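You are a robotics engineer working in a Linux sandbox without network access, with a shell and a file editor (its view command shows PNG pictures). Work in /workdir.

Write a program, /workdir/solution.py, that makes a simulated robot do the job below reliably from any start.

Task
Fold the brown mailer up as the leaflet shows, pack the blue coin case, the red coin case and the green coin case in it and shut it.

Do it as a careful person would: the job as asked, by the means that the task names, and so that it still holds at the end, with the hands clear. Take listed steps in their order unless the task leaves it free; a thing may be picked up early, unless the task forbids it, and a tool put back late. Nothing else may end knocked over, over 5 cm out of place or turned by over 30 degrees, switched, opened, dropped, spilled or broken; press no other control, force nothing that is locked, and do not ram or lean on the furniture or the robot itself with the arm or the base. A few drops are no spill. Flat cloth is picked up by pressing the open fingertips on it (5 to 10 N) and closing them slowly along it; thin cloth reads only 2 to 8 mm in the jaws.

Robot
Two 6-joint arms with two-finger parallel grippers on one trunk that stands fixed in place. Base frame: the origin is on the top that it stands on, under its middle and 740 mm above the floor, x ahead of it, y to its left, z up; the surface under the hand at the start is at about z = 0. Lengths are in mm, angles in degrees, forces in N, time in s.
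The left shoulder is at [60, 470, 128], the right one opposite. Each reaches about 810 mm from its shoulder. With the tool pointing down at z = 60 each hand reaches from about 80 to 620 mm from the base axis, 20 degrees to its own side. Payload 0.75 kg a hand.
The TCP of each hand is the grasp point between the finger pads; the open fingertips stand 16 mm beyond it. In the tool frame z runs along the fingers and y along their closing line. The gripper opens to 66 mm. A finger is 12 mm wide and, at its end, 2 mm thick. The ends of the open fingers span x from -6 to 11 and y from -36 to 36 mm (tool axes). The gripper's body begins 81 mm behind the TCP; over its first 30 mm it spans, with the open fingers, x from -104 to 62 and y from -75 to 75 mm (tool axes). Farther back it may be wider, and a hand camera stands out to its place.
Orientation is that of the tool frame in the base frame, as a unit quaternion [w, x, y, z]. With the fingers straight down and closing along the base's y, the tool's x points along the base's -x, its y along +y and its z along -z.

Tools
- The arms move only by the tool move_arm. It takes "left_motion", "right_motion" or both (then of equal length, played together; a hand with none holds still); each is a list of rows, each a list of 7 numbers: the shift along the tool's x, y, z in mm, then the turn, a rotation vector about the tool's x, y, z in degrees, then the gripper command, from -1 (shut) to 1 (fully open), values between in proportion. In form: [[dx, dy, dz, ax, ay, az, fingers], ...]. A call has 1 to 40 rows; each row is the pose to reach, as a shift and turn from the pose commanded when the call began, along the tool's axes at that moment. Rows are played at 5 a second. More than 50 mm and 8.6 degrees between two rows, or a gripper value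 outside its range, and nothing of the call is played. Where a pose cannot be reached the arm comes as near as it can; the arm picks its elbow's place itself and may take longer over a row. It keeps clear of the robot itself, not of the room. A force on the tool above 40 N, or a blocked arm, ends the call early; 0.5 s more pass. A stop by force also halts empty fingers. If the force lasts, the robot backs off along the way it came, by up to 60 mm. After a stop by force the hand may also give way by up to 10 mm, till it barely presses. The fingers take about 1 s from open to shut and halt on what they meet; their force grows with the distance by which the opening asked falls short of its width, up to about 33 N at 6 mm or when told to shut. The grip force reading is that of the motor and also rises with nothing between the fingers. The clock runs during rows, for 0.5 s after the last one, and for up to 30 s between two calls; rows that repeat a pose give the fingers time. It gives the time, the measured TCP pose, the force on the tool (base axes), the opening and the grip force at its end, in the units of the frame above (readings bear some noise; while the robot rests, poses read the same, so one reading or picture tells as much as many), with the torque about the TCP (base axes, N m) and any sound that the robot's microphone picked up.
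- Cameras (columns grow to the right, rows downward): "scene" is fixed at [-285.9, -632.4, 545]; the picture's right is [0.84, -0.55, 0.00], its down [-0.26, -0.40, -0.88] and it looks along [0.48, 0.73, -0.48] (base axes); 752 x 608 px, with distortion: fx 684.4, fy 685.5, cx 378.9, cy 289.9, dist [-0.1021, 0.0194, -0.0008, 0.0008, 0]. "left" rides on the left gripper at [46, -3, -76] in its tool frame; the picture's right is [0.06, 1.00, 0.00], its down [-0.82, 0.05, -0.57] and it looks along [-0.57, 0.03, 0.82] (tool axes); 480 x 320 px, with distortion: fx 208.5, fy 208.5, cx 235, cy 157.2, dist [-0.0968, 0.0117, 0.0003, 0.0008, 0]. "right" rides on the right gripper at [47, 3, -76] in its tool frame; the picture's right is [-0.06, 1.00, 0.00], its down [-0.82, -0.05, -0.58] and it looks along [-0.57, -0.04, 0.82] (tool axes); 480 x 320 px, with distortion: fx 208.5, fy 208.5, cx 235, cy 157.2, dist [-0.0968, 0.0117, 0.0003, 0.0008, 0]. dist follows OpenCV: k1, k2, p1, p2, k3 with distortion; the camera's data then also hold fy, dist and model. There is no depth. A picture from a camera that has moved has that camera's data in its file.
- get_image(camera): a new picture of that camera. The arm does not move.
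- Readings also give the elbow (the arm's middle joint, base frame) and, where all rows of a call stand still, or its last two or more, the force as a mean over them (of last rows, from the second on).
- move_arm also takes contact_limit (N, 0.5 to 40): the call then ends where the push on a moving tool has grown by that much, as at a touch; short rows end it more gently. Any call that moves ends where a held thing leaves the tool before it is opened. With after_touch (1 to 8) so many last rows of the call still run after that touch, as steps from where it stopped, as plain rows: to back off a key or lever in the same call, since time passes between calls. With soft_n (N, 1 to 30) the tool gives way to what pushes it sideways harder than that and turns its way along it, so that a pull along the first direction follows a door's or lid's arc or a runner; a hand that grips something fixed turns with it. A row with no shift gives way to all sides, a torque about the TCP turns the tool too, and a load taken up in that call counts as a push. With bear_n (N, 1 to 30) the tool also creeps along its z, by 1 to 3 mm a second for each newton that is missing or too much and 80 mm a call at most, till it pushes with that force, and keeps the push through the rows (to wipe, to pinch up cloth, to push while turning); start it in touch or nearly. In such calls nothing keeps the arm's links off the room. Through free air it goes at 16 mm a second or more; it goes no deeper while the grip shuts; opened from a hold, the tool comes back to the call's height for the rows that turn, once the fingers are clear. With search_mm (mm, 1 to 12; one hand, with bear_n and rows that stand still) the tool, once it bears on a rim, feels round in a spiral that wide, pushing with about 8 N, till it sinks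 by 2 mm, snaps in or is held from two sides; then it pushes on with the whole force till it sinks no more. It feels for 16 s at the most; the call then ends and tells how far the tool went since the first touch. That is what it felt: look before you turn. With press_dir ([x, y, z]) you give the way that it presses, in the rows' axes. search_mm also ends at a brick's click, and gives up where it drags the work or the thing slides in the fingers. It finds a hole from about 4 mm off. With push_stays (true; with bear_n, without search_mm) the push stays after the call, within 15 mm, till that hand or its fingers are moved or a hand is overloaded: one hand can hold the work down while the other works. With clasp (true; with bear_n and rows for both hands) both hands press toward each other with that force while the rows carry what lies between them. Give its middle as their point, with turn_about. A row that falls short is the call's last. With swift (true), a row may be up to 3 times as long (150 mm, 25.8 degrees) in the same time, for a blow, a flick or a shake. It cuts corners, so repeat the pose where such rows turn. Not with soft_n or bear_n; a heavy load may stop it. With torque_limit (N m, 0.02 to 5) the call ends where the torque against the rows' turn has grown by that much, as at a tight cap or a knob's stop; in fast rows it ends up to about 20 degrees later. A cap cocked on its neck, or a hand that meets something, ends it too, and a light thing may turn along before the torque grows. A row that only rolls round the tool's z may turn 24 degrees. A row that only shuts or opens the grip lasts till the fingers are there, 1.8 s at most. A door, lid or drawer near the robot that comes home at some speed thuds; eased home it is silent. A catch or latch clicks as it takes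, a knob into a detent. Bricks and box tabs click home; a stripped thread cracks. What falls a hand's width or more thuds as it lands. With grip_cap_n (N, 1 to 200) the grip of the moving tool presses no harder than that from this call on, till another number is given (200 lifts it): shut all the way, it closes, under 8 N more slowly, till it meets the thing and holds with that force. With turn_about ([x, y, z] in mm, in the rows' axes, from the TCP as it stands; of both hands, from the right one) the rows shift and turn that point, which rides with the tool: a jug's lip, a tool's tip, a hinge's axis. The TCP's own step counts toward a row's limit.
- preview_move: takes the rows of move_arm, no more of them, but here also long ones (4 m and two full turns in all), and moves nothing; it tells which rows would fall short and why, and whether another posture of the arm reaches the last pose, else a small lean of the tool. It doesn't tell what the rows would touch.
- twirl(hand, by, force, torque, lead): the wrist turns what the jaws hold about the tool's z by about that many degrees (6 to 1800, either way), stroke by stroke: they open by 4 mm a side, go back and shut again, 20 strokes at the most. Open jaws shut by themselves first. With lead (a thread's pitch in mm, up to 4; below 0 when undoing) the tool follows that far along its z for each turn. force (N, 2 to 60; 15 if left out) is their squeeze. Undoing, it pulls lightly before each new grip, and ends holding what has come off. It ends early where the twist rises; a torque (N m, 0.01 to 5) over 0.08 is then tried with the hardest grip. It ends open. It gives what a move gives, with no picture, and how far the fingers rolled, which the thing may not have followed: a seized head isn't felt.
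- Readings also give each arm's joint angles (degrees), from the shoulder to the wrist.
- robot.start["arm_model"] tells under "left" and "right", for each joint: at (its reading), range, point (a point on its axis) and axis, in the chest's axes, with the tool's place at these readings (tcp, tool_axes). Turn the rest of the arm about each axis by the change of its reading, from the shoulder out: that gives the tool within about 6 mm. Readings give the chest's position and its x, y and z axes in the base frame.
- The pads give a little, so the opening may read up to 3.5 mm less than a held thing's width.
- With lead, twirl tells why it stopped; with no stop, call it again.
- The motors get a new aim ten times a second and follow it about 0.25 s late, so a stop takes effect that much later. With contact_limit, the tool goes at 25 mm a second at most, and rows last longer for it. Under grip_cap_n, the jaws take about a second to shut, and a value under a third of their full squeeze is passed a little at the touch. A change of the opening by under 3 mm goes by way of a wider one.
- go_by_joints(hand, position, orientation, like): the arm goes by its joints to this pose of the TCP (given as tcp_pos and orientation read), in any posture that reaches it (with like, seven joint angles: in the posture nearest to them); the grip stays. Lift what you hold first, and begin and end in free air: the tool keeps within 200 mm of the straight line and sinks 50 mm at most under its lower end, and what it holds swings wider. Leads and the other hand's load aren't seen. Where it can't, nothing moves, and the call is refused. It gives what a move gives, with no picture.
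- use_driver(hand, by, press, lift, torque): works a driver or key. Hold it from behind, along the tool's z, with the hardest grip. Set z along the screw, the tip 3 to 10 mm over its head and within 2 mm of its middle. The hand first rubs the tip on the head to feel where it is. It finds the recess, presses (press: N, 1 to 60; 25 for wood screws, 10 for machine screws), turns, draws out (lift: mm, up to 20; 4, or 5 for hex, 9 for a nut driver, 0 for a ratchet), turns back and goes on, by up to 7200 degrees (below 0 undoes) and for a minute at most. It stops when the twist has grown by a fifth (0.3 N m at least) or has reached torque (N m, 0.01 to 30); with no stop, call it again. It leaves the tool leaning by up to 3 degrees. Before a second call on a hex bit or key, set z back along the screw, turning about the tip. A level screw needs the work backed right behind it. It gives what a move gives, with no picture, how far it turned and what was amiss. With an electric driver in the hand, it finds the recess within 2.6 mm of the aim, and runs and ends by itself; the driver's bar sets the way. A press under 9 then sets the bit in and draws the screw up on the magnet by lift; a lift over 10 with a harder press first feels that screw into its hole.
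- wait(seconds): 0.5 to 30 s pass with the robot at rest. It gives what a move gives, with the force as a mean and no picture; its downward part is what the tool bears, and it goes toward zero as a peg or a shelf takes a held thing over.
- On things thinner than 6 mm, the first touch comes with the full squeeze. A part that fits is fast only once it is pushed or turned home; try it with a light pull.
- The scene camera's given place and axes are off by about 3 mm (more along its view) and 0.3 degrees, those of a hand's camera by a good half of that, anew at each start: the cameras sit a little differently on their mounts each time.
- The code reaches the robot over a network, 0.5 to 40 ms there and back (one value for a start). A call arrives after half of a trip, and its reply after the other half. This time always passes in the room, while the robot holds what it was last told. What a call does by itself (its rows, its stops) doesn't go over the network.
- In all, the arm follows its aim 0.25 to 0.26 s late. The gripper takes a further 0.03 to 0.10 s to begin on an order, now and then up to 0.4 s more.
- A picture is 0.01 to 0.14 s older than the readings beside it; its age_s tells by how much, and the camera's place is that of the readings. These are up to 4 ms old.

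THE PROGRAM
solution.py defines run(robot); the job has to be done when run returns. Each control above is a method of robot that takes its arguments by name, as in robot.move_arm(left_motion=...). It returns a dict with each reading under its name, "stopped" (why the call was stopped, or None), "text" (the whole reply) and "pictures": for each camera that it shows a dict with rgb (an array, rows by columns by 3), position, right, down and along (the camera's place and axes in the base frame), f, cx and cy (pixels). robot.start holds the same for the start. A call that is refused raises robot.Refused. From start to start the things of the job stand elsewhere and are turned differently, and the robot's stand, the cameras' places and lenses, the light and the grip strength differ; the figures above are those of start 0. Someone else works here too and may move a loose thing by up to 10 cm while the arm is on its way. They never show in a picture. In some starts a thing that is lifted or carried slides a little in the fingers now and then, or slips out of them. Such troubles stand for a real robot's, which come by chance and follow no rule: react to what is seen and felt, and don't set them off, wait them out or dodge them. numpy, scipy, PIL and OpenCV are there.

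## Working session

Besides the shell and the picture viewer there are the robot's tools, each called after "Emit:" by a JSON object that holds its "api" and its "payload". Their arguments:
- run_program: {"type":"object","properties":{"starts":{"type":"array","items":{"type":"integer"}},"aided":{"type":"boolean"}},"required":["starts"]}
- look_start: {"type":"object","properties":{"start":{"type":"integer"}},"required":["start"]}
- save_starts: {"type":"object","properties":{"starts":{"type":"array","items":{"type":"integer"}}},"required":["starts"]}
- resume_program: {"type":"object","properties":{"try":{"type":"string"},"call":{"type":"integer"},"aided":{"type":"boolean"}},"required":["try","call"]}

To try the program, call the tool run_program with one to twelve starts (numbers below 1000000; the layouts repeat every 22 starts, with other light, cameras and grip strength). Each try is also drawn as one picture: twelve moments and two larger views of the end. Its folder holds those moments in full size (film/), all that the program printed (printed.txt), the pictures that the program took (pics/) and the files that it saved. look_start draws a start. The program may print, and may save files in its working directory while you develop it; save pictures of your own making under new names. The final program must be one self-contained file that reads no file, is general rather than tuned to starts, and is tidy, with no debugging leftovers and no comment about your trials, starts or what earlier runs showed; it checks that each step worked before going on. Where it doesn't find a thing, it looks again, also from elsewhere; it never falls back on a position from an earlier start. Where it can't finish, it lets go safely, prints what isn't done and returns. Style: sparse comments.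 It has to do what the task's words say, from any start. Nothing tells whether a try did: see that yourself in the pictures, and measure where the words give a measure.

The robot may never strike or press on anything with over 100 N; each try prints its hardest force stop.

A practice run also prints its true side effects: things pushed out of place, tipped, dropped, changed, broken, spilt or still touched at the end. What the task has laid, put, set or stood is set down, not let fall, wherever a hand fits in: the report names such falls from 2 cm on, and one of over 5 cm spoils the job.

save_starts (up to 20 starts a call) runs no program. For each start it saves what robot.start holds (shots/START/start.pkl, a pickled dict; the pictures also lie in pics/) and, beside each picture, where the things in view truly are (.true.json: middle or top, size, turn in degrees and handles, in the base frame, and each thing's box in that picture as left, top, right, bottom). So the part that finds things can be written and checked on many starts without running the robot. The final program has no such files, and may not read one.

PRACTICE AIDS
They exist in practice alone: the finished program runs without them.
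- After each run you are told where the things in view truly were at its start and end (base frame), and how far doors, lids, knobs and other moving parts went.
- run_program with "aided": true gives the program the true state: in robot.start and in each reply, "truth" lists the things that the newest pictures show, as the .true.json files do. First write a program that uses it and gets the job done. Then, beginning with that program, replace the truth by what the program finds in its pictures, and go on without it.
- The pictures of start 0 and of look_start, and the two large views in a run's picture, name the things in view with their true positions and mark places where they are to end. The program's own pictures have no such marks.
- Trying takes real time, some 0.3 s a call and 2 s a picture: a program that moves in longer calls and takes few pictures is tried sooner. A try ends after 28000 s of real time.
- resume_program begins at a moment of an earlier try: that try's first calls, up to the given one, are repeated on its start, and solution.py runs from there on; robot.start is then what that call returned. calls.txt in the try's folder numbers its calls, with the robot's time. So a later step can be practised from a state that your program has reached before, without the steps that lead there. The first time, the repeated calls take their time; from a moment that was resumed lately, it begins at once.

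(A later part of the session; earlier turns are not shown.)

```bash
cd /workdir && ls && cat src/kin.py src/cam.py src/arm.py src/dev.py && cat mk.sh last.sh
```

```text
__pycache__
an1.py
an2.py
an3.py
an4.py
an5.py
an6.py
an7.py
dump.py
geo1.py
last
last.sh
mk.sh
mont.py
pics
runs
shots
solution.py
src
start0
v
import numpy as np
from scipy.spatial.transform import Rotation as Rot

def rot(axis, deg):
    axis = np.asarray(axis, float)
    return Rot.from_rotvec(axis / np.linalg.norm(axis) * np.radians(deg)).as_matrix()
def rx(d):
    c, s = np.cos(np.radians(d)), np.sin(np.radians(d))
    return np.array([[1, 0, 0], [0, c, -s], [0, s, c]])
def ry(d):
    c, s = np.cos(np.radians(d)), np.sin(np.radians(d))
    return np.array([[c, 0, s], [0, 1, 0], [-s, 0, c]])
def rz(d):
    c, s = np.cos(np.radians(d)), np.sin(np.radians(d))
    return np.array([[c, -s, 0], [s, c, 0], [0, 0, 1]])
def q2R(q): return Rot.from_quat([q[1], q[2], q[3], q[0]]).as_matrix()
def R2q(R):
    q = Rot.from_matrix(R).as_quat()
    return [float(q[3]), float(q[0]), float(q[1]), float(q[2])]
def rvec(R): return Rot.from_matrix(R).as_rotvec(degrees=True)
def vec2R(v): return Rot.from_rotvec(v, degrees=True).as_matrix()
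DOWN = np.diag([-1., 1, -1])

SHOULDER = {'left': np.array([60., 470., 128.]), 'right': np.array([60., -470., 128.])}
SIDE = {'left': 1, 'right': -1}
UPPER, FORE, HAND, CRANK = 305.94, 300.0, 199.7, 11.31
LIMITS = np.array([[-175, 175], [-104, 70], [2, 178], [-175, 175], [-105, 126], [-175, 175]], float)

def chain(hand, q):
    """Points on the six joint axes, the axes, and the tool's pose."""
    s = SIDE[hand]
    A = rz(-s * q[0])
    p0 = SHOULDER[hand]
    elbow = p0 + A @ ry(q[1] + CRANK)[:, 2] * UPPER
    B = A @ ry(q[1] + q[2])
    wrist = elbow + B[:, 2] * FORE
    C = B @ rz(-s * q[3])
    D = C @ ry(q[4])
    R = D @ rz(-s * q[5])
    p = wrist + D[:, 2] * HAND
    axes = np.array([[0, 0, -s], A[:, 1], A[:, 1], -s * B[:, 2], C[:, 1], -s * D[:, 2]])
    return np.array([p0, p0, elbow, wrist, wrist, wrist]), axes, p, R

def fk(hand, q): return chain(hand, q)[2:]

def jacobian(hand, q):
    pts, axes, p, _ = chain(hand, q)
    return np.vstack([np.cross(axes, p - pts).T, axes.T])

def ik(hand, p, R, like=None):
    s = SIDE[hand]
    w = np.asarray(p) - R[:, 2] * HAND - SHOULDER[hand]
    az = np.degrees(np.arctan2(w[1], w[0]))
    d = np.linalg.norm(w)
    if d > UPPER + FORE - 1: return None
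    polar = np.degrees(np.arctan2(np.hypot(w[0], w[1]), w[2]))
    a = np.degrees(np.arccos(np.clip((UPPER ** 2 + d * d - FORE ** 2) / (2 * UPPER * d), -1, 1)))
    b = np.degrees(np.arccos(np.clip((FORE ** 2 + d * d - UPPER ** 2) / (2 * FORE * d), -1, 1)))
    q1 = polar - a - CRANK
    q2 = polar + b - q1
    M = (rz(az) @ ry(q1 + q2)).T @ R
    pitch = np.degrees(np.arccos(np.clip(M[2, 2], -1, 1)))
    r1 = np.degrees(np.arctan2(M[1, 2], M[0, 2]))
    r2 = np.degrees(np.arctan2(M[2, 1], -M[2, 0]))
    wrap = lambda x: (x + 180) % 360 - 180
    qs = [np.array([-s * az, q1, q2, -s * r1, pitch, -s * r2]),
          np.array([-s * az, q1, q2, wrap(-s * r1 + 180), -pitch, wrap(-s * r2 + 180)])]
    return qs[0] if like is None else min(qs, key=lambda q: np.abs(q - like).sum())

def joints(reading, hand): return np.array(reading[hand + '_joint angles'])[[0, 1, 3, 4, 5, 6]]
import cv2

class Cam:
    """A picture with its lens; C holds the camera's right, down and along as columns."""
    def __init__(self, pic):
        self.rgb = np.asarray(pic['rgb'])
        self.p = np.array(pic['position'], float)
        u, _, vt = np.linalg.svd(np.array([pic['right'], pic['down'], pic['along']], float).T)
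        self.C = u @ vt
        self.f = np.array([pic['f'], pic.get('fy', pic['f'])], float)
        self.c = np.array([pic['cx'], pic['cy']], float)
        self.dist = np.array(pic.get('dist', [0] * 5), float)
        self.h, self.w = self.rgb.shape[:2]

    def project(self, X, p=None, C=None):
        Y = (np.asarray(X, float) - (self.p if p is None else p)) @ (self.C if C is None else C)
        z = np.maximum(Y[..., 2], 1e-3)
        x, y = np.clip(Y[..., 0] / z, -2.2, 2.2), np.clip(Y[..., 1] / z, -2.2, 2.2)
        k1, k2, p1, p2, k3 = self.dist
        r = x * x + y * y
        g = 1 + r * (k1 + r * (k2 + r * k3))
        uv = np.stack([x * g + 2 * p1 * x * y + p2 * (r + 2 * x * x), y * g + p1 * (r + 2 * y * y) + 2 * p2 * x * y], -1)
        return np.where(((Y[..., 2] > 5) & (r < 4))[..., None], uv * self.f + self.c, -1e3)

    def rays(self, uv):
        K = np.array([[self.f[0], 0, self.c[0]], [0, self.f[1], self.c[1]], [0, 0, 1]])
        crit = (cv2.TERM_CRITERIA_COUNT, 20, 0)
        xy = cv2.undistortPointsIter(np.asarray(uv, float).reshape(-1, 1, 2), K, self.dist, None, None, crit)[:, 0]
        return np.c_[xy, np.ones(len(xy))] @ self.C.T

    def on_plane(self, uv, z):
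        d = self.rays(uv)
        return self.p + d * ((z - self.p[2]) / d[:, 2])[:, None]

HANDS = ('left', 'right')
FRICTION = np.array([.18, 1.0, .5, .14, .18, .17])
SAG = np.array([[0, 0, 0, 0], [-1.01, -.9, .09, -.69], [0, -.42, -.16, 0], [0, 0, -.93, -.27], [0, 0, -.3, -.16], [0, 0, 0, .86]])

class Stuck(Exception):
    pass

def levers(hand, q):
    pts, axes, p, R = chain(hand, q)
    links = np.array([pts[2] - pts[1], pts[3] - pts[2], p - pts[3], R[:, 0] * 100])
    return axes @ np.cross(links, [0, 0, -1]).T / 300

def between(a, b, step, turn, ease=False):
    d, w = b[0] - a[0], rvec(a[1].T @ b[1])
    n = max(1, int(np.ceil(max(np.linalg.norm(d) / step, np.linalg.norm(w) / turn))))
    f = np.arange(1, n + 1) / n
    if ease and n > 2:
        f = (1 - np.cos(np.pi * np.arange(1, int(n * 1.5) + 1) / int(n * 1.5))) / 2
    return [(a[0] + d * k, a[1] @ vec2R(w * k)) for k in f]

class Arm:
    """Poses are those of the point between the fingertips; soft joints are led ahead of their aim."""
    TIP = np.array([2.5, 0, 16])

    def __init__(self, rig, hand):
        self.rig, self.hand = rig, hand
        self.shift = np.zeros(3)
        self.offset = np.zeros(6)
        self.grip = 1.
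        self.lean, self.bias = np.zeros(6), np.zeros(6)
        self.cmd = self.read_tcp()
        self.q_aim = self.q
        self.aim = self.tip

    def read_tcp(self):
        r = self.rig.last
        return np.array(r[self.hand + '_tcp_pos']), q2R(r[self.hand + '_orientation'])

    @property
    def q(self):
        q = joints(self.rig.last, self.hand)
        fine = ik(self.hand, *self.read_tcp(), q)
        return q if fine is None or np.abs(fine - q).max() > 1.5 else fine

    @property
    def tip(self):
        p, R = fk(self.hand, self.q + self.offset)
        return p + R @ self.TIP + self.shift, R

    @property
    def gap(self): return self.rig.last[self.hand + '_finger_gap']

    def solve(self, pose, like=None):
        q = ik(self.hand, pose[0] - pose[1] @ self.TIP - self.shift, pose[1], self.q_aim if like is None else like)
        if q is None or (q < LIMITS[:, 0] + 2).any() or (q > LIMITS[:, 1] - 2).any():
            raise Stuck(f'the {self.hand} arm cannot reach {np.round(pose[0])}')
        return q - self.offset

    def led(self, q):
        return fk(self.hand, q + (SAG * levers(self.hand, q)).sum(1) + FRICTION * self.lean + self.bias)

    def commands(self, poses):
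        qs, like = [], self.q_aim
        for pose in poses:
            like = self.solve(pose, like)
            qs.append(like)
        out = []
        for q, pose in zip(qs, poses):
            self.lean = np.clip(self.lean + (q - self.q_aim) / .15, -1, 1)
            self.bias = self.bias * np.exp(-np.abs(q - self.q_aim).max() / 25)
            self.q_aim, self.aim = q, pose[:2]
            if len(pose) > 2: self.grip = pose[2]
            out.append((*self.led(q), self.grip))
        return out

    def correction(self):
        err = self.q_aim - self.q
        for j in np.flatnonzero(np.abs(err) > .05):
            if np.sign(err[j]) * self.lean[j] > .6:
                self.bias[j] += err[j] * .9
            else:
                self.lean[j] = np.sign(err[j]) * .65
        return [(*self.led(self.q_aim), self.grip)]

    @property
    def miss(self): return self.tip[0] - self.aim[0]

    def go(self, p, R=None, grip=None, step=24, turn=5, **kw):
        poses = between(self.aim, (np.array(p, float), self.aim[1] if R is None else R), step, turn, True)
        if grip is not None: self.grip = grip
        return self.rig.play({self: poses}, **kw)

    def follow(self, poses, step=10, turn=4, **kw):
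        return self.rig.play({self: self.dense(poses, step, turn)}, **kw)

    def dense(self, poses, step, turn):
        out, a = [], self.aim
        for b in poses:
            b = (np.array(b[0], float), *b[1:])
            out += [(*c, *b[2:]) for c in between(a, b, step, turn)]
            a = b
        return out

    def settle(self, within=1., tries=4):
        for _ in range(tries):
            if np.linalg.norm(self.miss) < within: break
            self.rig.send({self: self.correction()})

    @property
    def force(self): return np.array(self.rig.last[self.hand + '_ft_force'])

    def touch(self, force=9., reach=36, step=1.5):
        """Sinks until the tips bear on something; gives the height at which they do."""
        for _ in range(int(reach / step)):
            self.follow([(self.aim[0] - [0, 0, step], self.aim[1])])
            if self.force[2] > force:
                return self.tip[0][2]
        raise Stuck(f'the {self.hand} hand found nothing to touch')

    def jaws(self, grip, rows=2, **kw):
        self.grip = grip
        return self.rig.send({self: [(*self.cmd, grip)] * rows}, **kw)

    def swing(self, p, R, like=None):
        q = self.solve((np.array(p, float), R), like)
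        self.lean, self.bias = np.sign(q - self.q_aim), np.zeros(6)
        pc, Rc = self.led(q)
        self.rig.last = self.rig.robot.go_by_joints(hand=self.hand, position=pc.tolist(), orientation=R2q(Rc),
                                                    like=np.insert(q, 2, 0).tolist())
        self.cmd, self.q_aim, self.aim = (pc, Rc), q, (np.array(p, float), R)

class Rig:
    def __init__(self, robot):
        self.robot, self.last = robot, robot.start
        self.left, self.right = Arm(self, 'left'), Arm(self, 'right')

    def play(self, paths, **kw):
        return self.send({arm: arm.commands(poses) for arm, poses in paths.items()}, **kw)

    def send(self, cmds, **kw):
        cmds = {arm: self.even(arm, c) for arm, c in cmds.items()}
        n = max(map(len, cmds.values()))
        heard = ''
        for i in range(0, n, 40):
            args = {}
            for arm, c in cmds.items():
                part = (c + [c[-1]] * (n - len(c)))[i:i + 40]
                p0, R0 = arm.cmd
                args[arm.hand + '_motion'] = [[*map(float, R0.T @ (p - p0)), *map(float, rvec(R0.T @ R)), float(g)] for p, R, g in part]
                arm.cmd = part[-1][:2]
            self.last = self.robot.move_arm(**args, **kw)
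            heard += self.last['text']
            if self.last['stopped'] or 'out of reach' in self.last['text']:
                for arm in cmds:
                    arm.cmd = arm.read_tcp()
                    arm.q_aim, arm.aim = arm.q, arm.tip
                raise Stuck(str(self.last['stopped'] or 'out of reach'))
        return heard

    @staticmethod
    def even(arm, cmds):
        out, a = [], arm.cmd
        for b in cmds:
            out += [(*c, b[2]) for c in between(a, b, 48, 8.3)]
            a = b
        return out

import pickle, json
np.set_printoptions(precision=1, suppress=True, linewidth=200)
class Spy:
    def __init__(self, robot):
        self._r = robot; self.start = robot.start; self.Refused = robot.Refused
        self.log = [('start', {}, robot.start)]; self.n = 0; self.truth = {}
        self.out = open('notes.txt', 'w'); self._t(robot.start)
    def _t(self, r):
        for t in r.get('truth') or []:
            if isinstance(t, dict) and 'name' in t: self.truth[t['name'].replace('brown mailer ', '')] = dict(t, at=r.get('t'))
    def __getattr__(self, name):
        f = getattr(self._r, name)
        def g(**kw):
            r = f(**kw); self.n += 1
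            self.log.append((name, kw, r))
            if r.get('pictures'): self._t(r)
            for l in r['text'].split('\n'):
                if not l.startswith(('left_', 'right_', 't:', 'chest', 'taken')) and 'joints allow' not in l and l.strip() and not l.startswith('truth'): self.say('   #', self.n, l[:200])
            return r
        return g
    def say(self, *a):
        print(*a, file=self.out, flush=True)
    def save(self):
        pickle.dump(self.log, open('log.pkl', 'wb'))
    def state(self, cams=('scene',), tag=''):
        seen = {}
        for c in cams:
            r = self.get_image(camera=c)
            for t in r.get('truth') or []: seen[t['name'].replace('brown mailer ', '')] = t
        m = seen.get('brown mailer', {})
        self.say(f'[{self.n}] {tag} t={r.get("t")}', m.get('centre'), m.get('yaw'), m.get('tilt'), {k.replace('right ', 'R').replace('left ', 'L'): t['now'] for k, t in sorted(seen.items()) if 'now' in t and abs(t['now']) > .7})
        return seen
def tool(z, x):
    z = np.array(z, float) / np.linalg.norm(z)
    x = np.array(x, float); x = x - z * (x @ z); x /= np.linalg.norm(x)
    return np.c_[x, np.cross(z, x), z]
def run(robot):
    import traceback
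    spy = Spy(robot)
    try: main(spy)
    except Exception: spy.say(traceback.format_exc()); print('ERROR')
    spy.save()
#!/bin/bash
cd /workdir; cat src/kin.py src/cam.py src/arm.py src/dev.py src/$1.py > solution.py; python3 -m py_compile solution.py; date +%T
#!/bin/bash
cd /workdir; R=$(ls -dt runs/*/ | head -1); ln -sfn /workdir/$R last; date +%T; echo $R; cut -c1-260 last/notes.txt | tail -${1:-80}
```

```bash
cd /workdir && cat src/e5.py && ls runs runs/* | head -80 && ls v
```

```text
def main(robot):
    rig=Rig(robot); L,R=rig.left,rig.right; say=robot.say
    L.shift=np.array([0,0,-2.]); R.shift=np.array([2,0,-3.])
    L.swing([200,260,170],DOWN); R.swing([250,-100,150],DOWN)
    B=rz(5.3);c0=np.array([127,150.3,0]); W=lambda u,v,z:B@[u,v,z]+c0
    loc=lambda A:B.T@(A.tip[0]-c0)
    def zero(A,z,f=8):
        z0=A.touch(f)-z; A.shift[2]-=z0; A.aim=(A.aim[0]-[0,0,z0],A.aim[1]); say('touch',A.hand,z0,A.aim[0],A.force)
    def st(cam,tag):
        s=robot.state((cam,),tag)
        if 'brown mailer' in s: c0[:2]=s['brown mailer']['centre'][:2]
        return s
    L.go(W(0,80,60),B@rz(-90)@DOWN,grip=1); L.go(W(0,80,8)); zero(L,3,14)
    Rr=B@DOWN
    R.go(W(0,-218,60),Rr,grip=-1)
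    for pre in (5,8):
        R.go(W(0,-218,6)); R.settle(); zero(R,0,8); zz=R.aim[0][2]
        R.go(W(0,-210+pre,zz-1),step=3); say(loc(R),R.force)
        for a,b in((3,57),):
            R.follow([(W(0,-154-(56-pre)*np.cos(np.radians(t))+t*.03,-2+54*np.sin(np.radians(t))-(0 if t<40 else (t-40)*.25)),Rr) for t in np.arange(a,b+1,3)])
            say(b,loc(R),R.force); s=st('right',f'{b}')
        R.go(W(0,-225,45)); s=st('right','released')
        if s.get('right inner wall',{}).get('now',0)>8: break
    else: return
    def arc(th,r,off=0):
        t=np.radians(th); return W(0,-156-r*np.cos(t)-off*np.sin(t),4+r*np.sin(t)-off*np.cos(t))
    R.go(W(0,-220,8))
    for th,hold in((100,0),(100,10),(125,0),(150,0),(170,0),(170,10)):
        R.follow([(arc(t,40,4+max(0,110-t)*.1),Rr) for t in np.arange(30,th+1e-3,(th-30)/12)]); say(th,loc(R),R.force)
        if hold: robot.wait(seconds=hold)
        st('right',f'at {th}')
        R.follow([(arc(t,44,9),Rr) for t in np.arange(th,40,-10)])
        R.go(W(0,-220,25))
        st('right',f'released from {th}')
    robot.wait(seconds=10); st('right','10 s')
    robot.wait(seconds=30); robot.state(('right','scene'),'40 s')
runs:
002_start1
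003_start0
004_start7
005_start3
005_start7
006_start7
007_start7
008_start7
009_start7
010_start7
011_start7
012_start7

runs/002_start1:
pics

runs/003_start0:
calls.txt
film
film.png
pics
printed.txt
solution.py

runs/004_start7:
calls.txt
film
film.png
log.pkl
pics
printed.txt
solution.py

runs/005_start3:
calls.txt
film
film.png
log.pkl
pics
printed.txt
solution.py

runs/005_start7:
calls.txt
film
film.png
log.pkl
pics
printed.txt
solution.py

runs/006_start7:
calls.txt
film
film.png
log.pkl
notes.txt
pics
printed.txt
solution.py

runs/007_start7:
calls.txt
film
film.png
log.pkl
notes.txt
pics
printed.txt
solution.py

runs/008_start7:
calls.txt
film
film.png
log.pkl
notes.txt
pics
printed.txt
D_005_start3_left.pkl
D_005_start3_right.pkl
D_005_start7_left.pkl
D_005_start7_right.pkl
a.png
b.png
mosaic.png
sc0.png
sc1.png
sc2.png
sc3.png
sc4.png
```

View /workdir/start0/pics/000_scene.png

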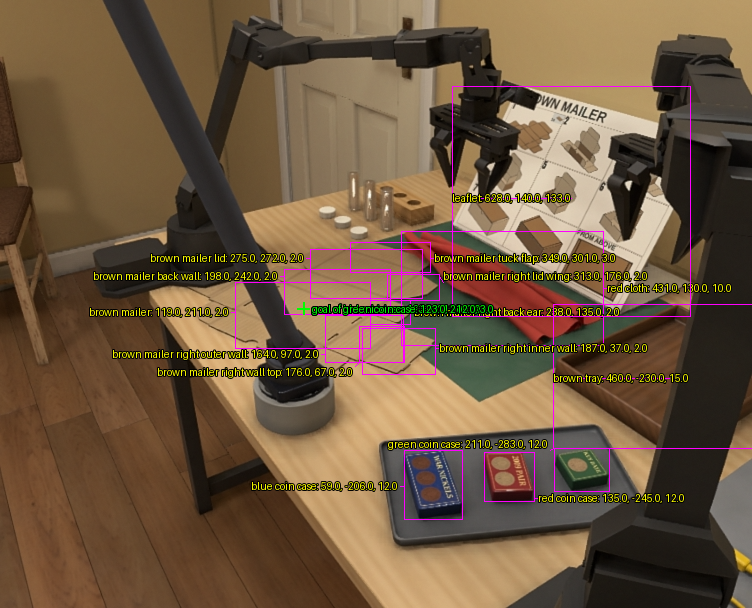

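```bash
cd /workdir && ls runs/003_start0/pics runs/012_start7 runs/012_start7/pics && cat runs/003_start0/solution.py | head -60
```

```text
runs/003_start0/pics:
000_left.json
000_left.png
000_right.json
000_right.png
000_scene.json
000_scene.png
002_left.json
002_left.png
004_left.json
004_left.png
006_left.json
006_left.png
009_left.json
009_left.png
011_left.json
011_left.png
013_left.json
013_left.png
015_left.json
015_left.png
019_left.json
019_left.png
021_left.json
021_left.png
024_left.json
024_left.png
026_left.json
026_left.png
027_scene.json
027_scene.png

runs/012_start7:
calls.txt
film
film.png
log.pkl
notes.txt
pics
printed.txt
solution.py

runs/012_start7/pics:
000_left.json
000_left.png
000_right.json
000_right.png
000_scene.json
000_scene.png
029_right.json
029_right.png
032_right.json
032_right.png
035_right.json
035_right.png
039_right.json
039_right.png
043_right.json
043_right.png
046_right.json
046_right.png
049_right.json
049_right.png
052_right.json
052_right.png
055_right.json
055_right.png
058_right.json
058_right.png
061_right.json
061_right.png
064_right.json
064_right.png
069_right.json
069_right.png
072_right.json
072_right.png
075_right.json
075_right.png
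078_right.json
078_right.png
079_scene.json
079_scene.png
import numpy as np, pickle
from scipy.spatial.transform import Rotation as Rot
from PIL import Image

def q2R(q): return Rot.from_quat([q[1],q[2],q[3],q[0]]).as_matrix()
DOWN=np.diag([-1.,1,-1])
def rz(a): return Rot.from_euler('z',a,degrees=True).as_matrix()
def ry(a): return Rot.from_euler('y',a,degrees=True).as_matrix()

def run(robot):
    s=robot.start
    cmd={h:(np.array(s[h+'_tcp_pos']),q2R(s[h+'_orientation'])) for h in('left','right')}
    def go(h,p,R,g=1):
        p0,R0=cmd[h]
        d=R0.T@(np.array(p,float)-p0); rv=Rot.from_matrix(R0.T@R).as_rotvec(degrees=True)
        n=int(max(np.linalg.norm(d)/30,np.linalg.norm(rv)/8))+1
        rows=[[*(d*k/n),*(rv*k/n),g] for k in range(1,n+1)]
        r=robot.move_arm(**{h+'_motion':[[float(x) for x in row] for row in rows]})
        cmd[h]=(np.array(p,float),R)
        print('GO',h,p); print(r['text']); print(r.keys(), list(r['pictures'].keys()))
        return r
    def pic(c):
        r=robot.get_image(camera=c); print(r['text']); return r
    print(dir(robot))
    go('left',[380,140,250],ry(-20)@DOWN); pic('left')
    for y in (10,140,270):
        go('left',[510,y,230],ry(-20)@DOWN); pic('left')
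        go('left',[480,y,150],ry(-20)@DOWN); pic('left')
    go('left',[380,140,250],DOWN)
    go('left',[160,210,260],ry(30)@DOWN); pic('left')
    go('left',[160,110,120],ry(30)@DOWN); pic('left')
    go('left',[160,280,120],ry(30)@DOWN); pic('left')
    go('left',[280,280,120],ry(30)@DOWN); pic('left')
    pic('scene')
```

View /workdir/runs/012_start7/film.png

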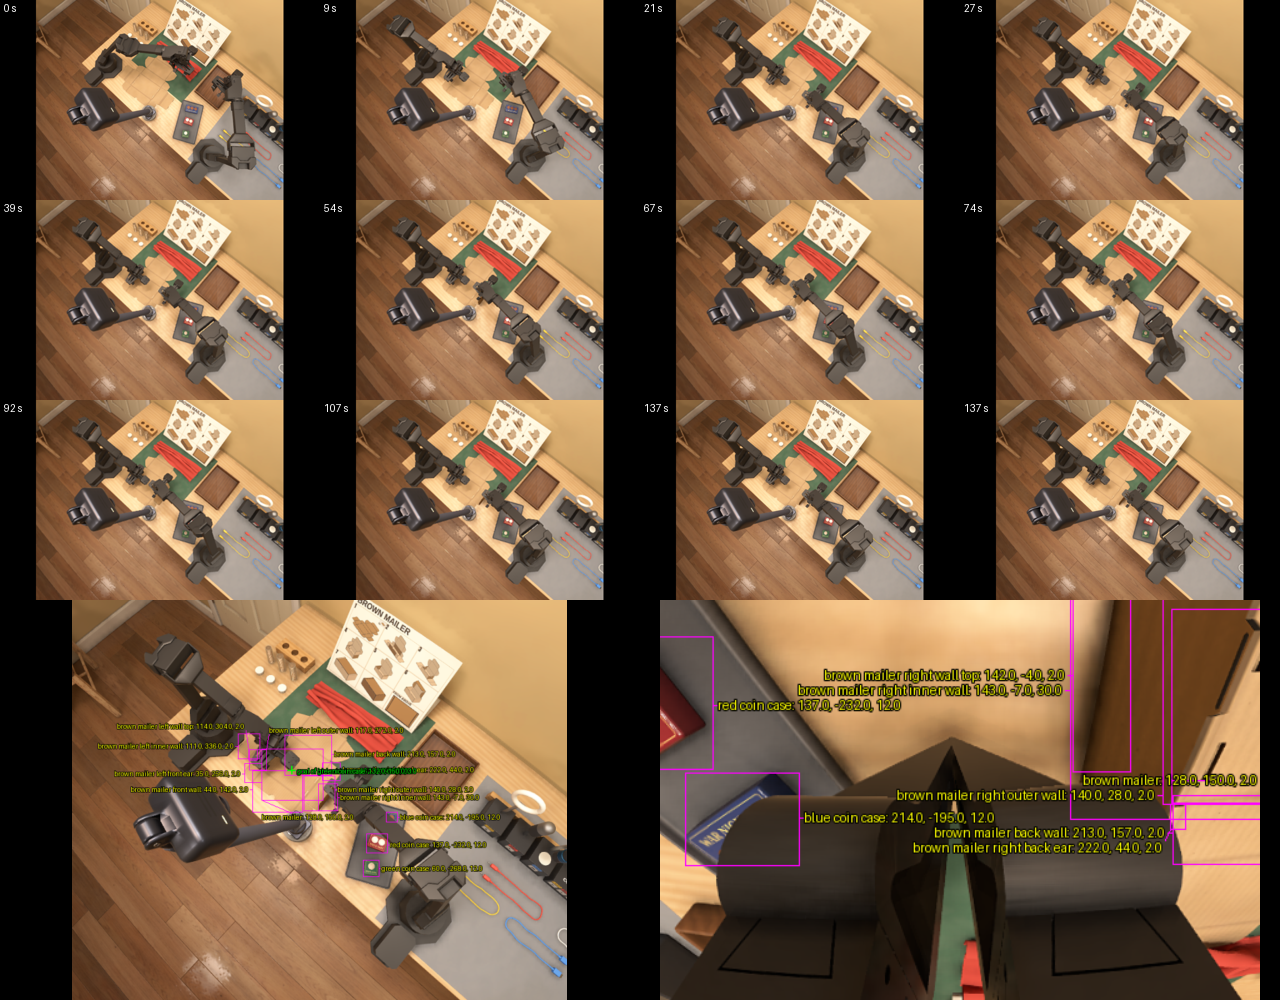

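```bash
cd /workdir && cat mont.py && python3 mont.py v/a.png 2 1.6 180 runs/003_start0/pics/006_left.png runs/003_start0/pics/011_left.png runs/003_start0/pics/015_left.png runs/003_start0/pics/009_left.png
```

```text
import sys
from PIL import Image, ImageDraw
# mont.py out cols scale rot files...
out,cols,sc,rot=sys.argv[1],int(sys.argv[2]),float(sys.argv[3]),int(sys.argv[4])
fs=sys.argv[5:]
ims=[]
for f in fs:
    im=Image.open(f).convert('RGB')
    if rot and 'scene' not in f: im=im.rotate(rot,expand=True)
    im=im.resize((int(im.width*sc),int(im.height*sc)),Image.LANCZOS)
    ImageDraw.Draw(im).text((3,3),f.split('/')[-1],fill=(0,255,255))
    ims.append(im)
w=max(i.width for i in ims);h=max(i.height for i in ims)
W=Image.new('RGB',(w*cols,h*((len(ims)+cols-1)//cols)))
for k,i in enumerate(ims): W.paste(i,((k%cols)*w,(k//cols)*h))
W.save(out)
```

View /workdir/v/a.png

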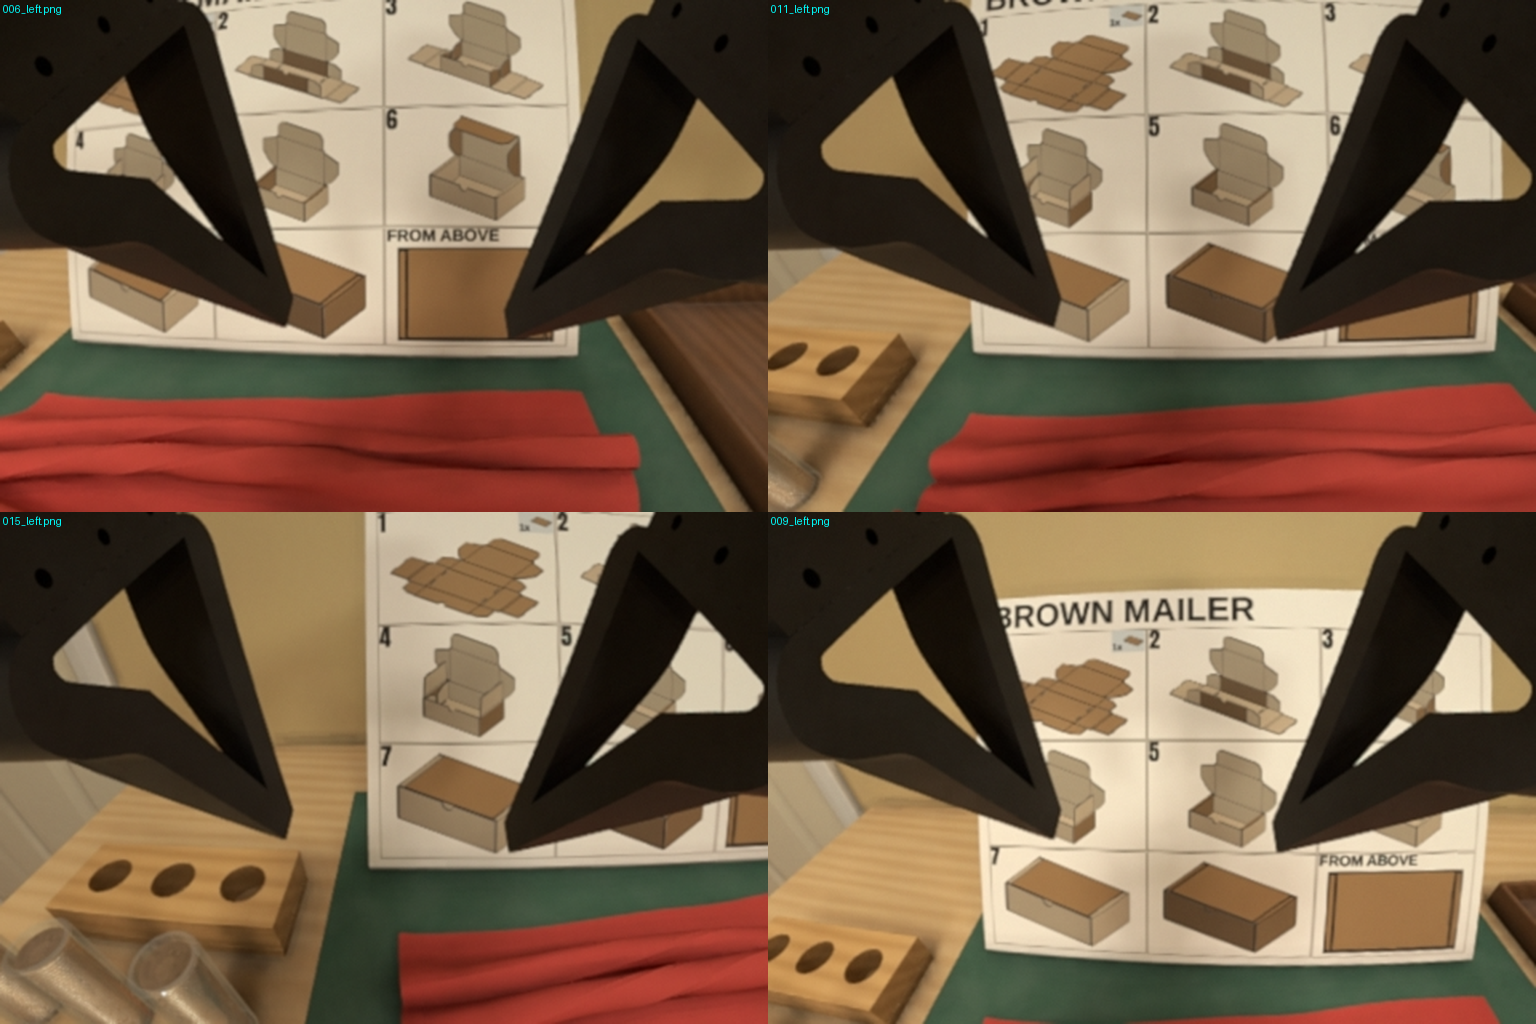

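View /workdir/v/mosaic.png

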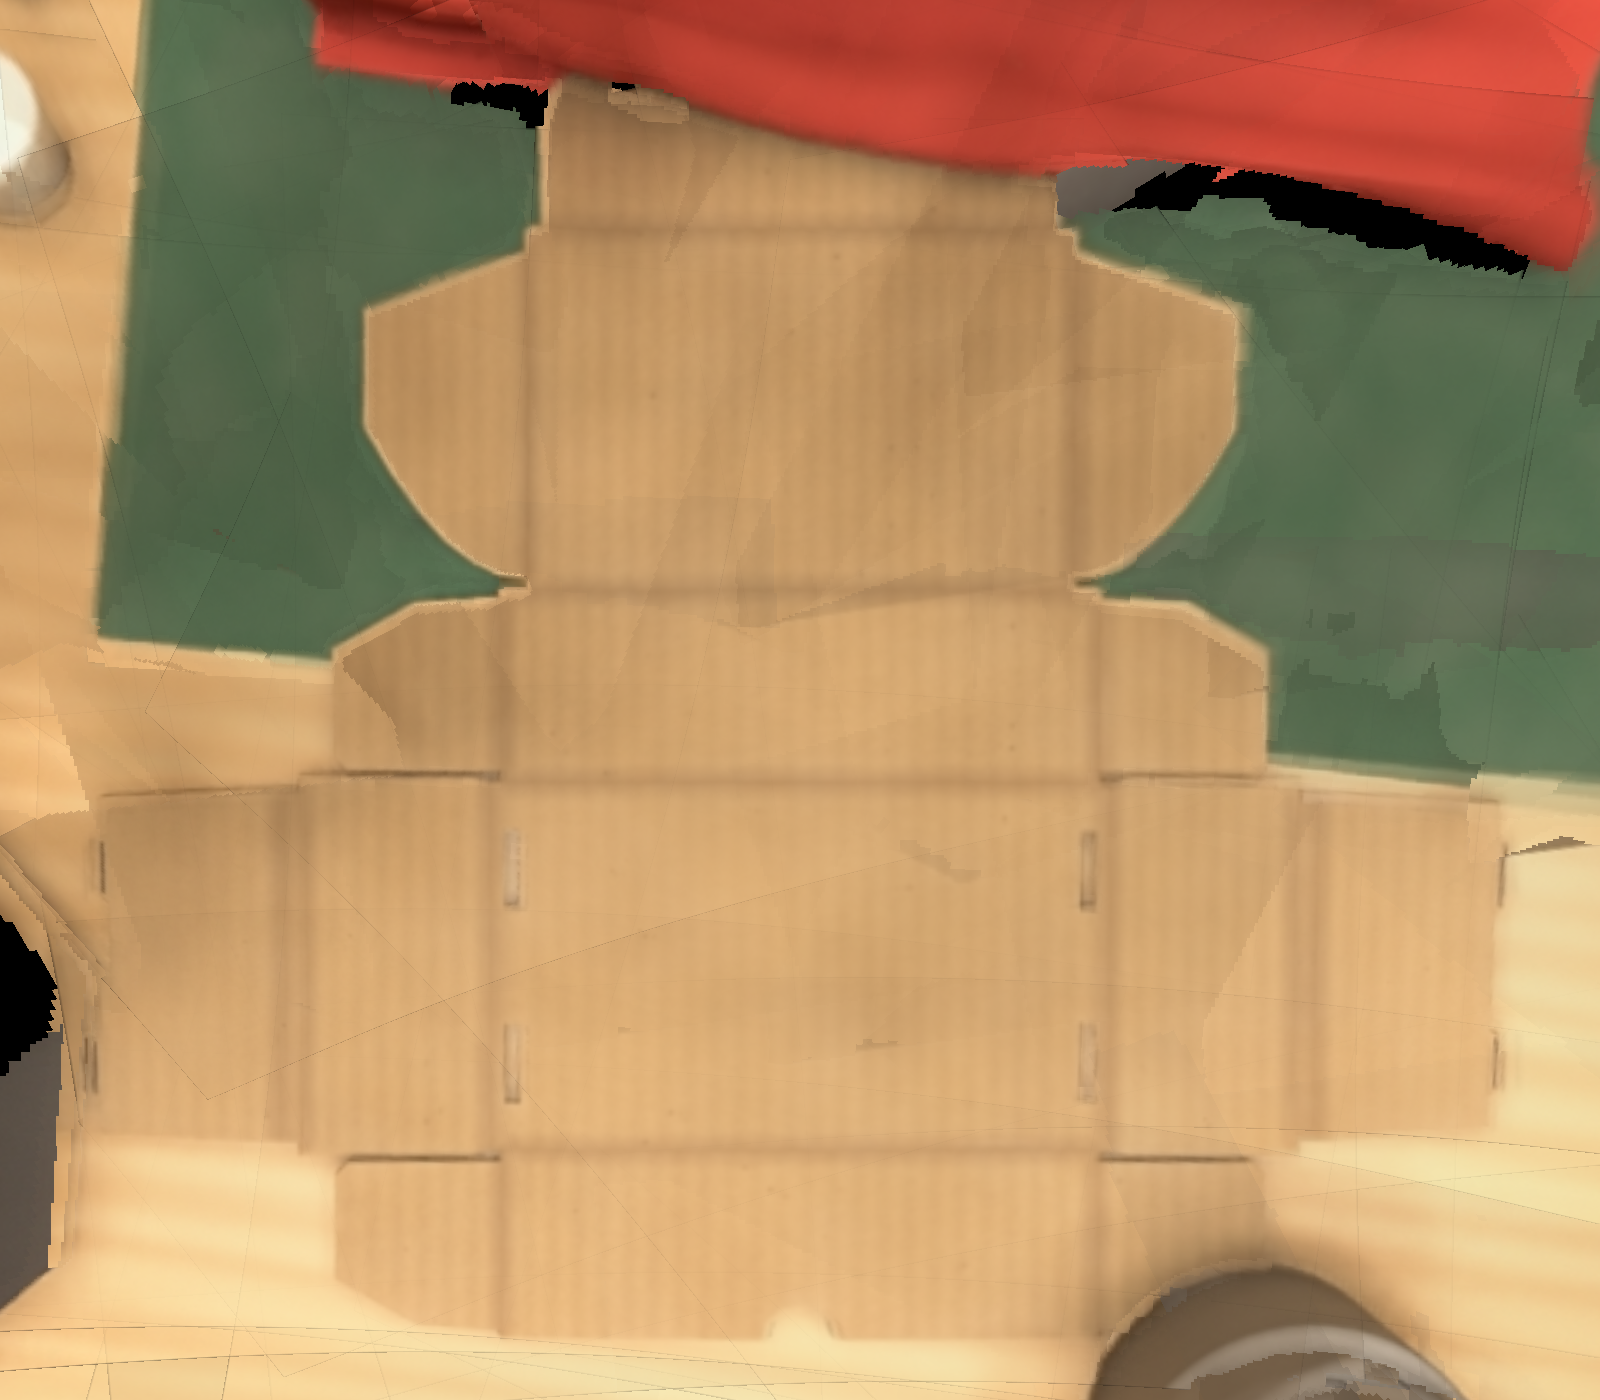

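```bash
cd /workdir && stat -c '%y %n' runs/005_start*/{solution.py,log.pkl,film.png,printed.txt} runs/005_start*/pics/000_scene.png runs/012_start7/{solution.py,log.pkl,film.png,notes.txt} runs/012_start7/pics/0{00,29,79}*.png; cat runs/012_start7/calls.txt | cut -c1-150 | tail -30; cat runs/012_start7/printed.txt | head -30; python3 -c "
import json;d=json.load(open('shots/7/pics/000_scene.true.json'))
for t in (d if isinstance(d,list) else d.get('things',d)): print(t)" | cut -c1-420 | head -12
```

```text
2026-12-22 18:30:43.081547068 +0000 runs/005_start3/solution.py
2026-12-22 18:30:42.798305385 +0000 runs/005_start7/solution.py
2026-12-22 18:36:29.194467508 +0000 runs/005_start3/log.pkl
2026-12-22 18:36:30.357855588 +0000 runs/005_start7/log.pkl
1970-01-01 00:00:00.000000000 +0000 runs/005_start3/film.png
1970-01-01 00:00:00.000000000 +0000 runs/005_start7/film.png
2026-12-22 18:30:43.670117713 +0000 runs/005_start3/printed.txt
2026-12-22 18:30:43.334871370 +0000 runs/005_start7/printed.txt
1970-01-01 00:00:00.000000000 +0000 runs/005_start3/pics/000_scene.png
1970-01-01 00:00:00.000000000 +0000 runs/005_start7/pics/000_scene.png
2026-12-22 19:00:39.446376046 +0000 runs/012_start7/solution.py
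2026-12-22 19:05:23.130947385 +0000 runs/012_start7/log.pkl
1970-01-01 00:00:00.000000000 +0000 runs/012_start7/film.png
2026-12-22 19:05:23.122947385 +0000 runs/012_start7/notes.txt
1970-01-01 00:00:00.000000000 +0000 runs/012_start7/pics/000_left.png
1970-01-01 00:00:00.000000000 +0000 runs/012_start7/pics/000_right.png
1970-01-01 00:00:00.000000000 +0000 runs/012_start7/pics/000_scene.png
1970-01-01 00:00:00.000000000 +0000 runs/012_start7/pics/029_right.png
1970-01-01 00:00:00.000000000 +0000 runs/012_start7/pics/079_scene.png
36 53.7 s get_image
37 55.4 s move_arm
38 56.3 s move_arm
39 56.3 s get_image
40 59.9 s move_arm
41 59.9 s get_image
42 62.3 s move_arm
43 63.2 s move_arm
44 63.2 s get_image
45 66.7 s move_arm
46 66.7 s get_image
47 69.5 s move_arm
48 70.4 s move_arm
49 70.4 s get_image
50 73.9 s move_arm
51 73.9 s get_image
52 77.0 s move_arm
53 78.0 s move_arm
54 78.0 s get_image
55 81.5 s move_arm
56 92.0 s wait
57 92.0 s get_image
58 95.1 s move_arm
59 96.0 s move_arm
60 96.0 s get_image
61 106.5 s wait
62 106.6 s get_image
63 137.1 s wait
64 137.1 s get_image
65 137.1 s get_image
{'name': 'brown mailer', 'centre': [127.0, 150.0, 2.0], 'size': [186.0, 111.0, 3.0], 'yaw': -85.0, 'tilt': 0, 'foot_top_z': [0.0, 3.0], 'box': [288, 223, 380, 304]}
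{'name': 'blue coin case', 'centre': [214.0, -195.0, 12.0], 'size': [84.0, 46.0, 16.0], 'yaw': 118.0, 'tilt': 0, 'foot_top_z': [4.0, 20.0], 'box': [452, 318, 494, 347]}
{'name': 'brown mailer inside', 'top': [131.0, 151.0, 3.0], 'size': [142.0, 84.0], 'yaw': -85.0}
{'name': 'red coin case', 'centre': [137.0, -232.0, 12.0], 'size': [60.0, 44.0, 16.0], 'yaw': 110.0, 'tilt': 0, 'foot_top_z': [4.0, 20.0], 'box': [447, 355, 480, 384]}
{'name': 'green coin case', 'centre': [60.0, -268.0, 12.0], 'size': [44.0, 44.0, 16.0], 'yaw': 121.0, 'tilt': 0, 'foot_top_z': [4.0, 20.0], 'box': [442, 395, 466, 420]}
{'name': 'brown mailer right lid wing', 'centre': [305.0, 63.0, 2.0], 'handles': [[318.0, 45.0, 2.0]], 'moves': 'turns', 'axis': [-1.0, -0.09, -0.01], 'pivot': [300.0, 84.0, 2.0], 'now': -0.0, 'shut_open': [90.0, 0.0], 'box': [391, 213, 428, 246]}
{'name': 'brown mailer right back ear', 'centre': [221.0, 44.0, 2.0], 'handles': [[219.0, 25.0, 2.0]], 'moves': 'turns', 'axis': [-1.0, -0.09, 0.0], 'pivot': [221.0, 69.0, 2.0], 'now': -0.0, 'shut_open': [90.0, 0.0], 'box': [380, 248, 406, 277]}
{'name': 'brown tray', 'centre': [460.0, -230.0, 15.0], 'size': [205.0, 270.0, 30.0], 'yaw': -90.0, 'tilt': 0, 'foot_top_z': [0.0, 30.0], 'box': [480, 195, 594, 336]}
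{'name': 'brown mailer right wall top', 'centre': [142.0, -4.0, 2.0], 'moves': 'turns', 'axis': [-1.0, -0.09, 0.0], 'pivot': [142.0, 0.0, 2.0], 'now': -0.0, 'shut_open': [90.0, 0.0], 'box': [372, 282, 402, 319]}
{'name': 'brown mailer right outer wall', 'centre': [139.0, 28.0, 2.0], 'moves': 'turns', 'axis': [-1.0, -0.09, 0.0], 'pivot': [136.0, 57.0, 2.0], 'now': 0.0, 'shut_open': [90.0, 0.0], 'box': [351, 267, 401, 320]}
{'name': 'brown mailer right inner wall', 'centre': [145.0, -35.0, 2.0], 'handles': [[147.0, -56.0, 2.0]], 'moves': 'turns', 'axis': [-1.0, -0.09, 0.0], 'pivot': [142.0, -7.0, 2.0], 'now': -0.0, 'shut_open': [90.0, 0.0], 'box': [374, 283, 421, 333]}
{'name': 'brown mailer lid', 'centre': [294.0, 166.0, 2.0], 'moves': 'turns', 'axis': [0.09, -1.0, 0.0], 'pivot': [240.0, 161.0, 2.0], 'now': 0.4, 'shut_open': [90.0, 0.0], 'box': [336, 175, 418, 245]}
```

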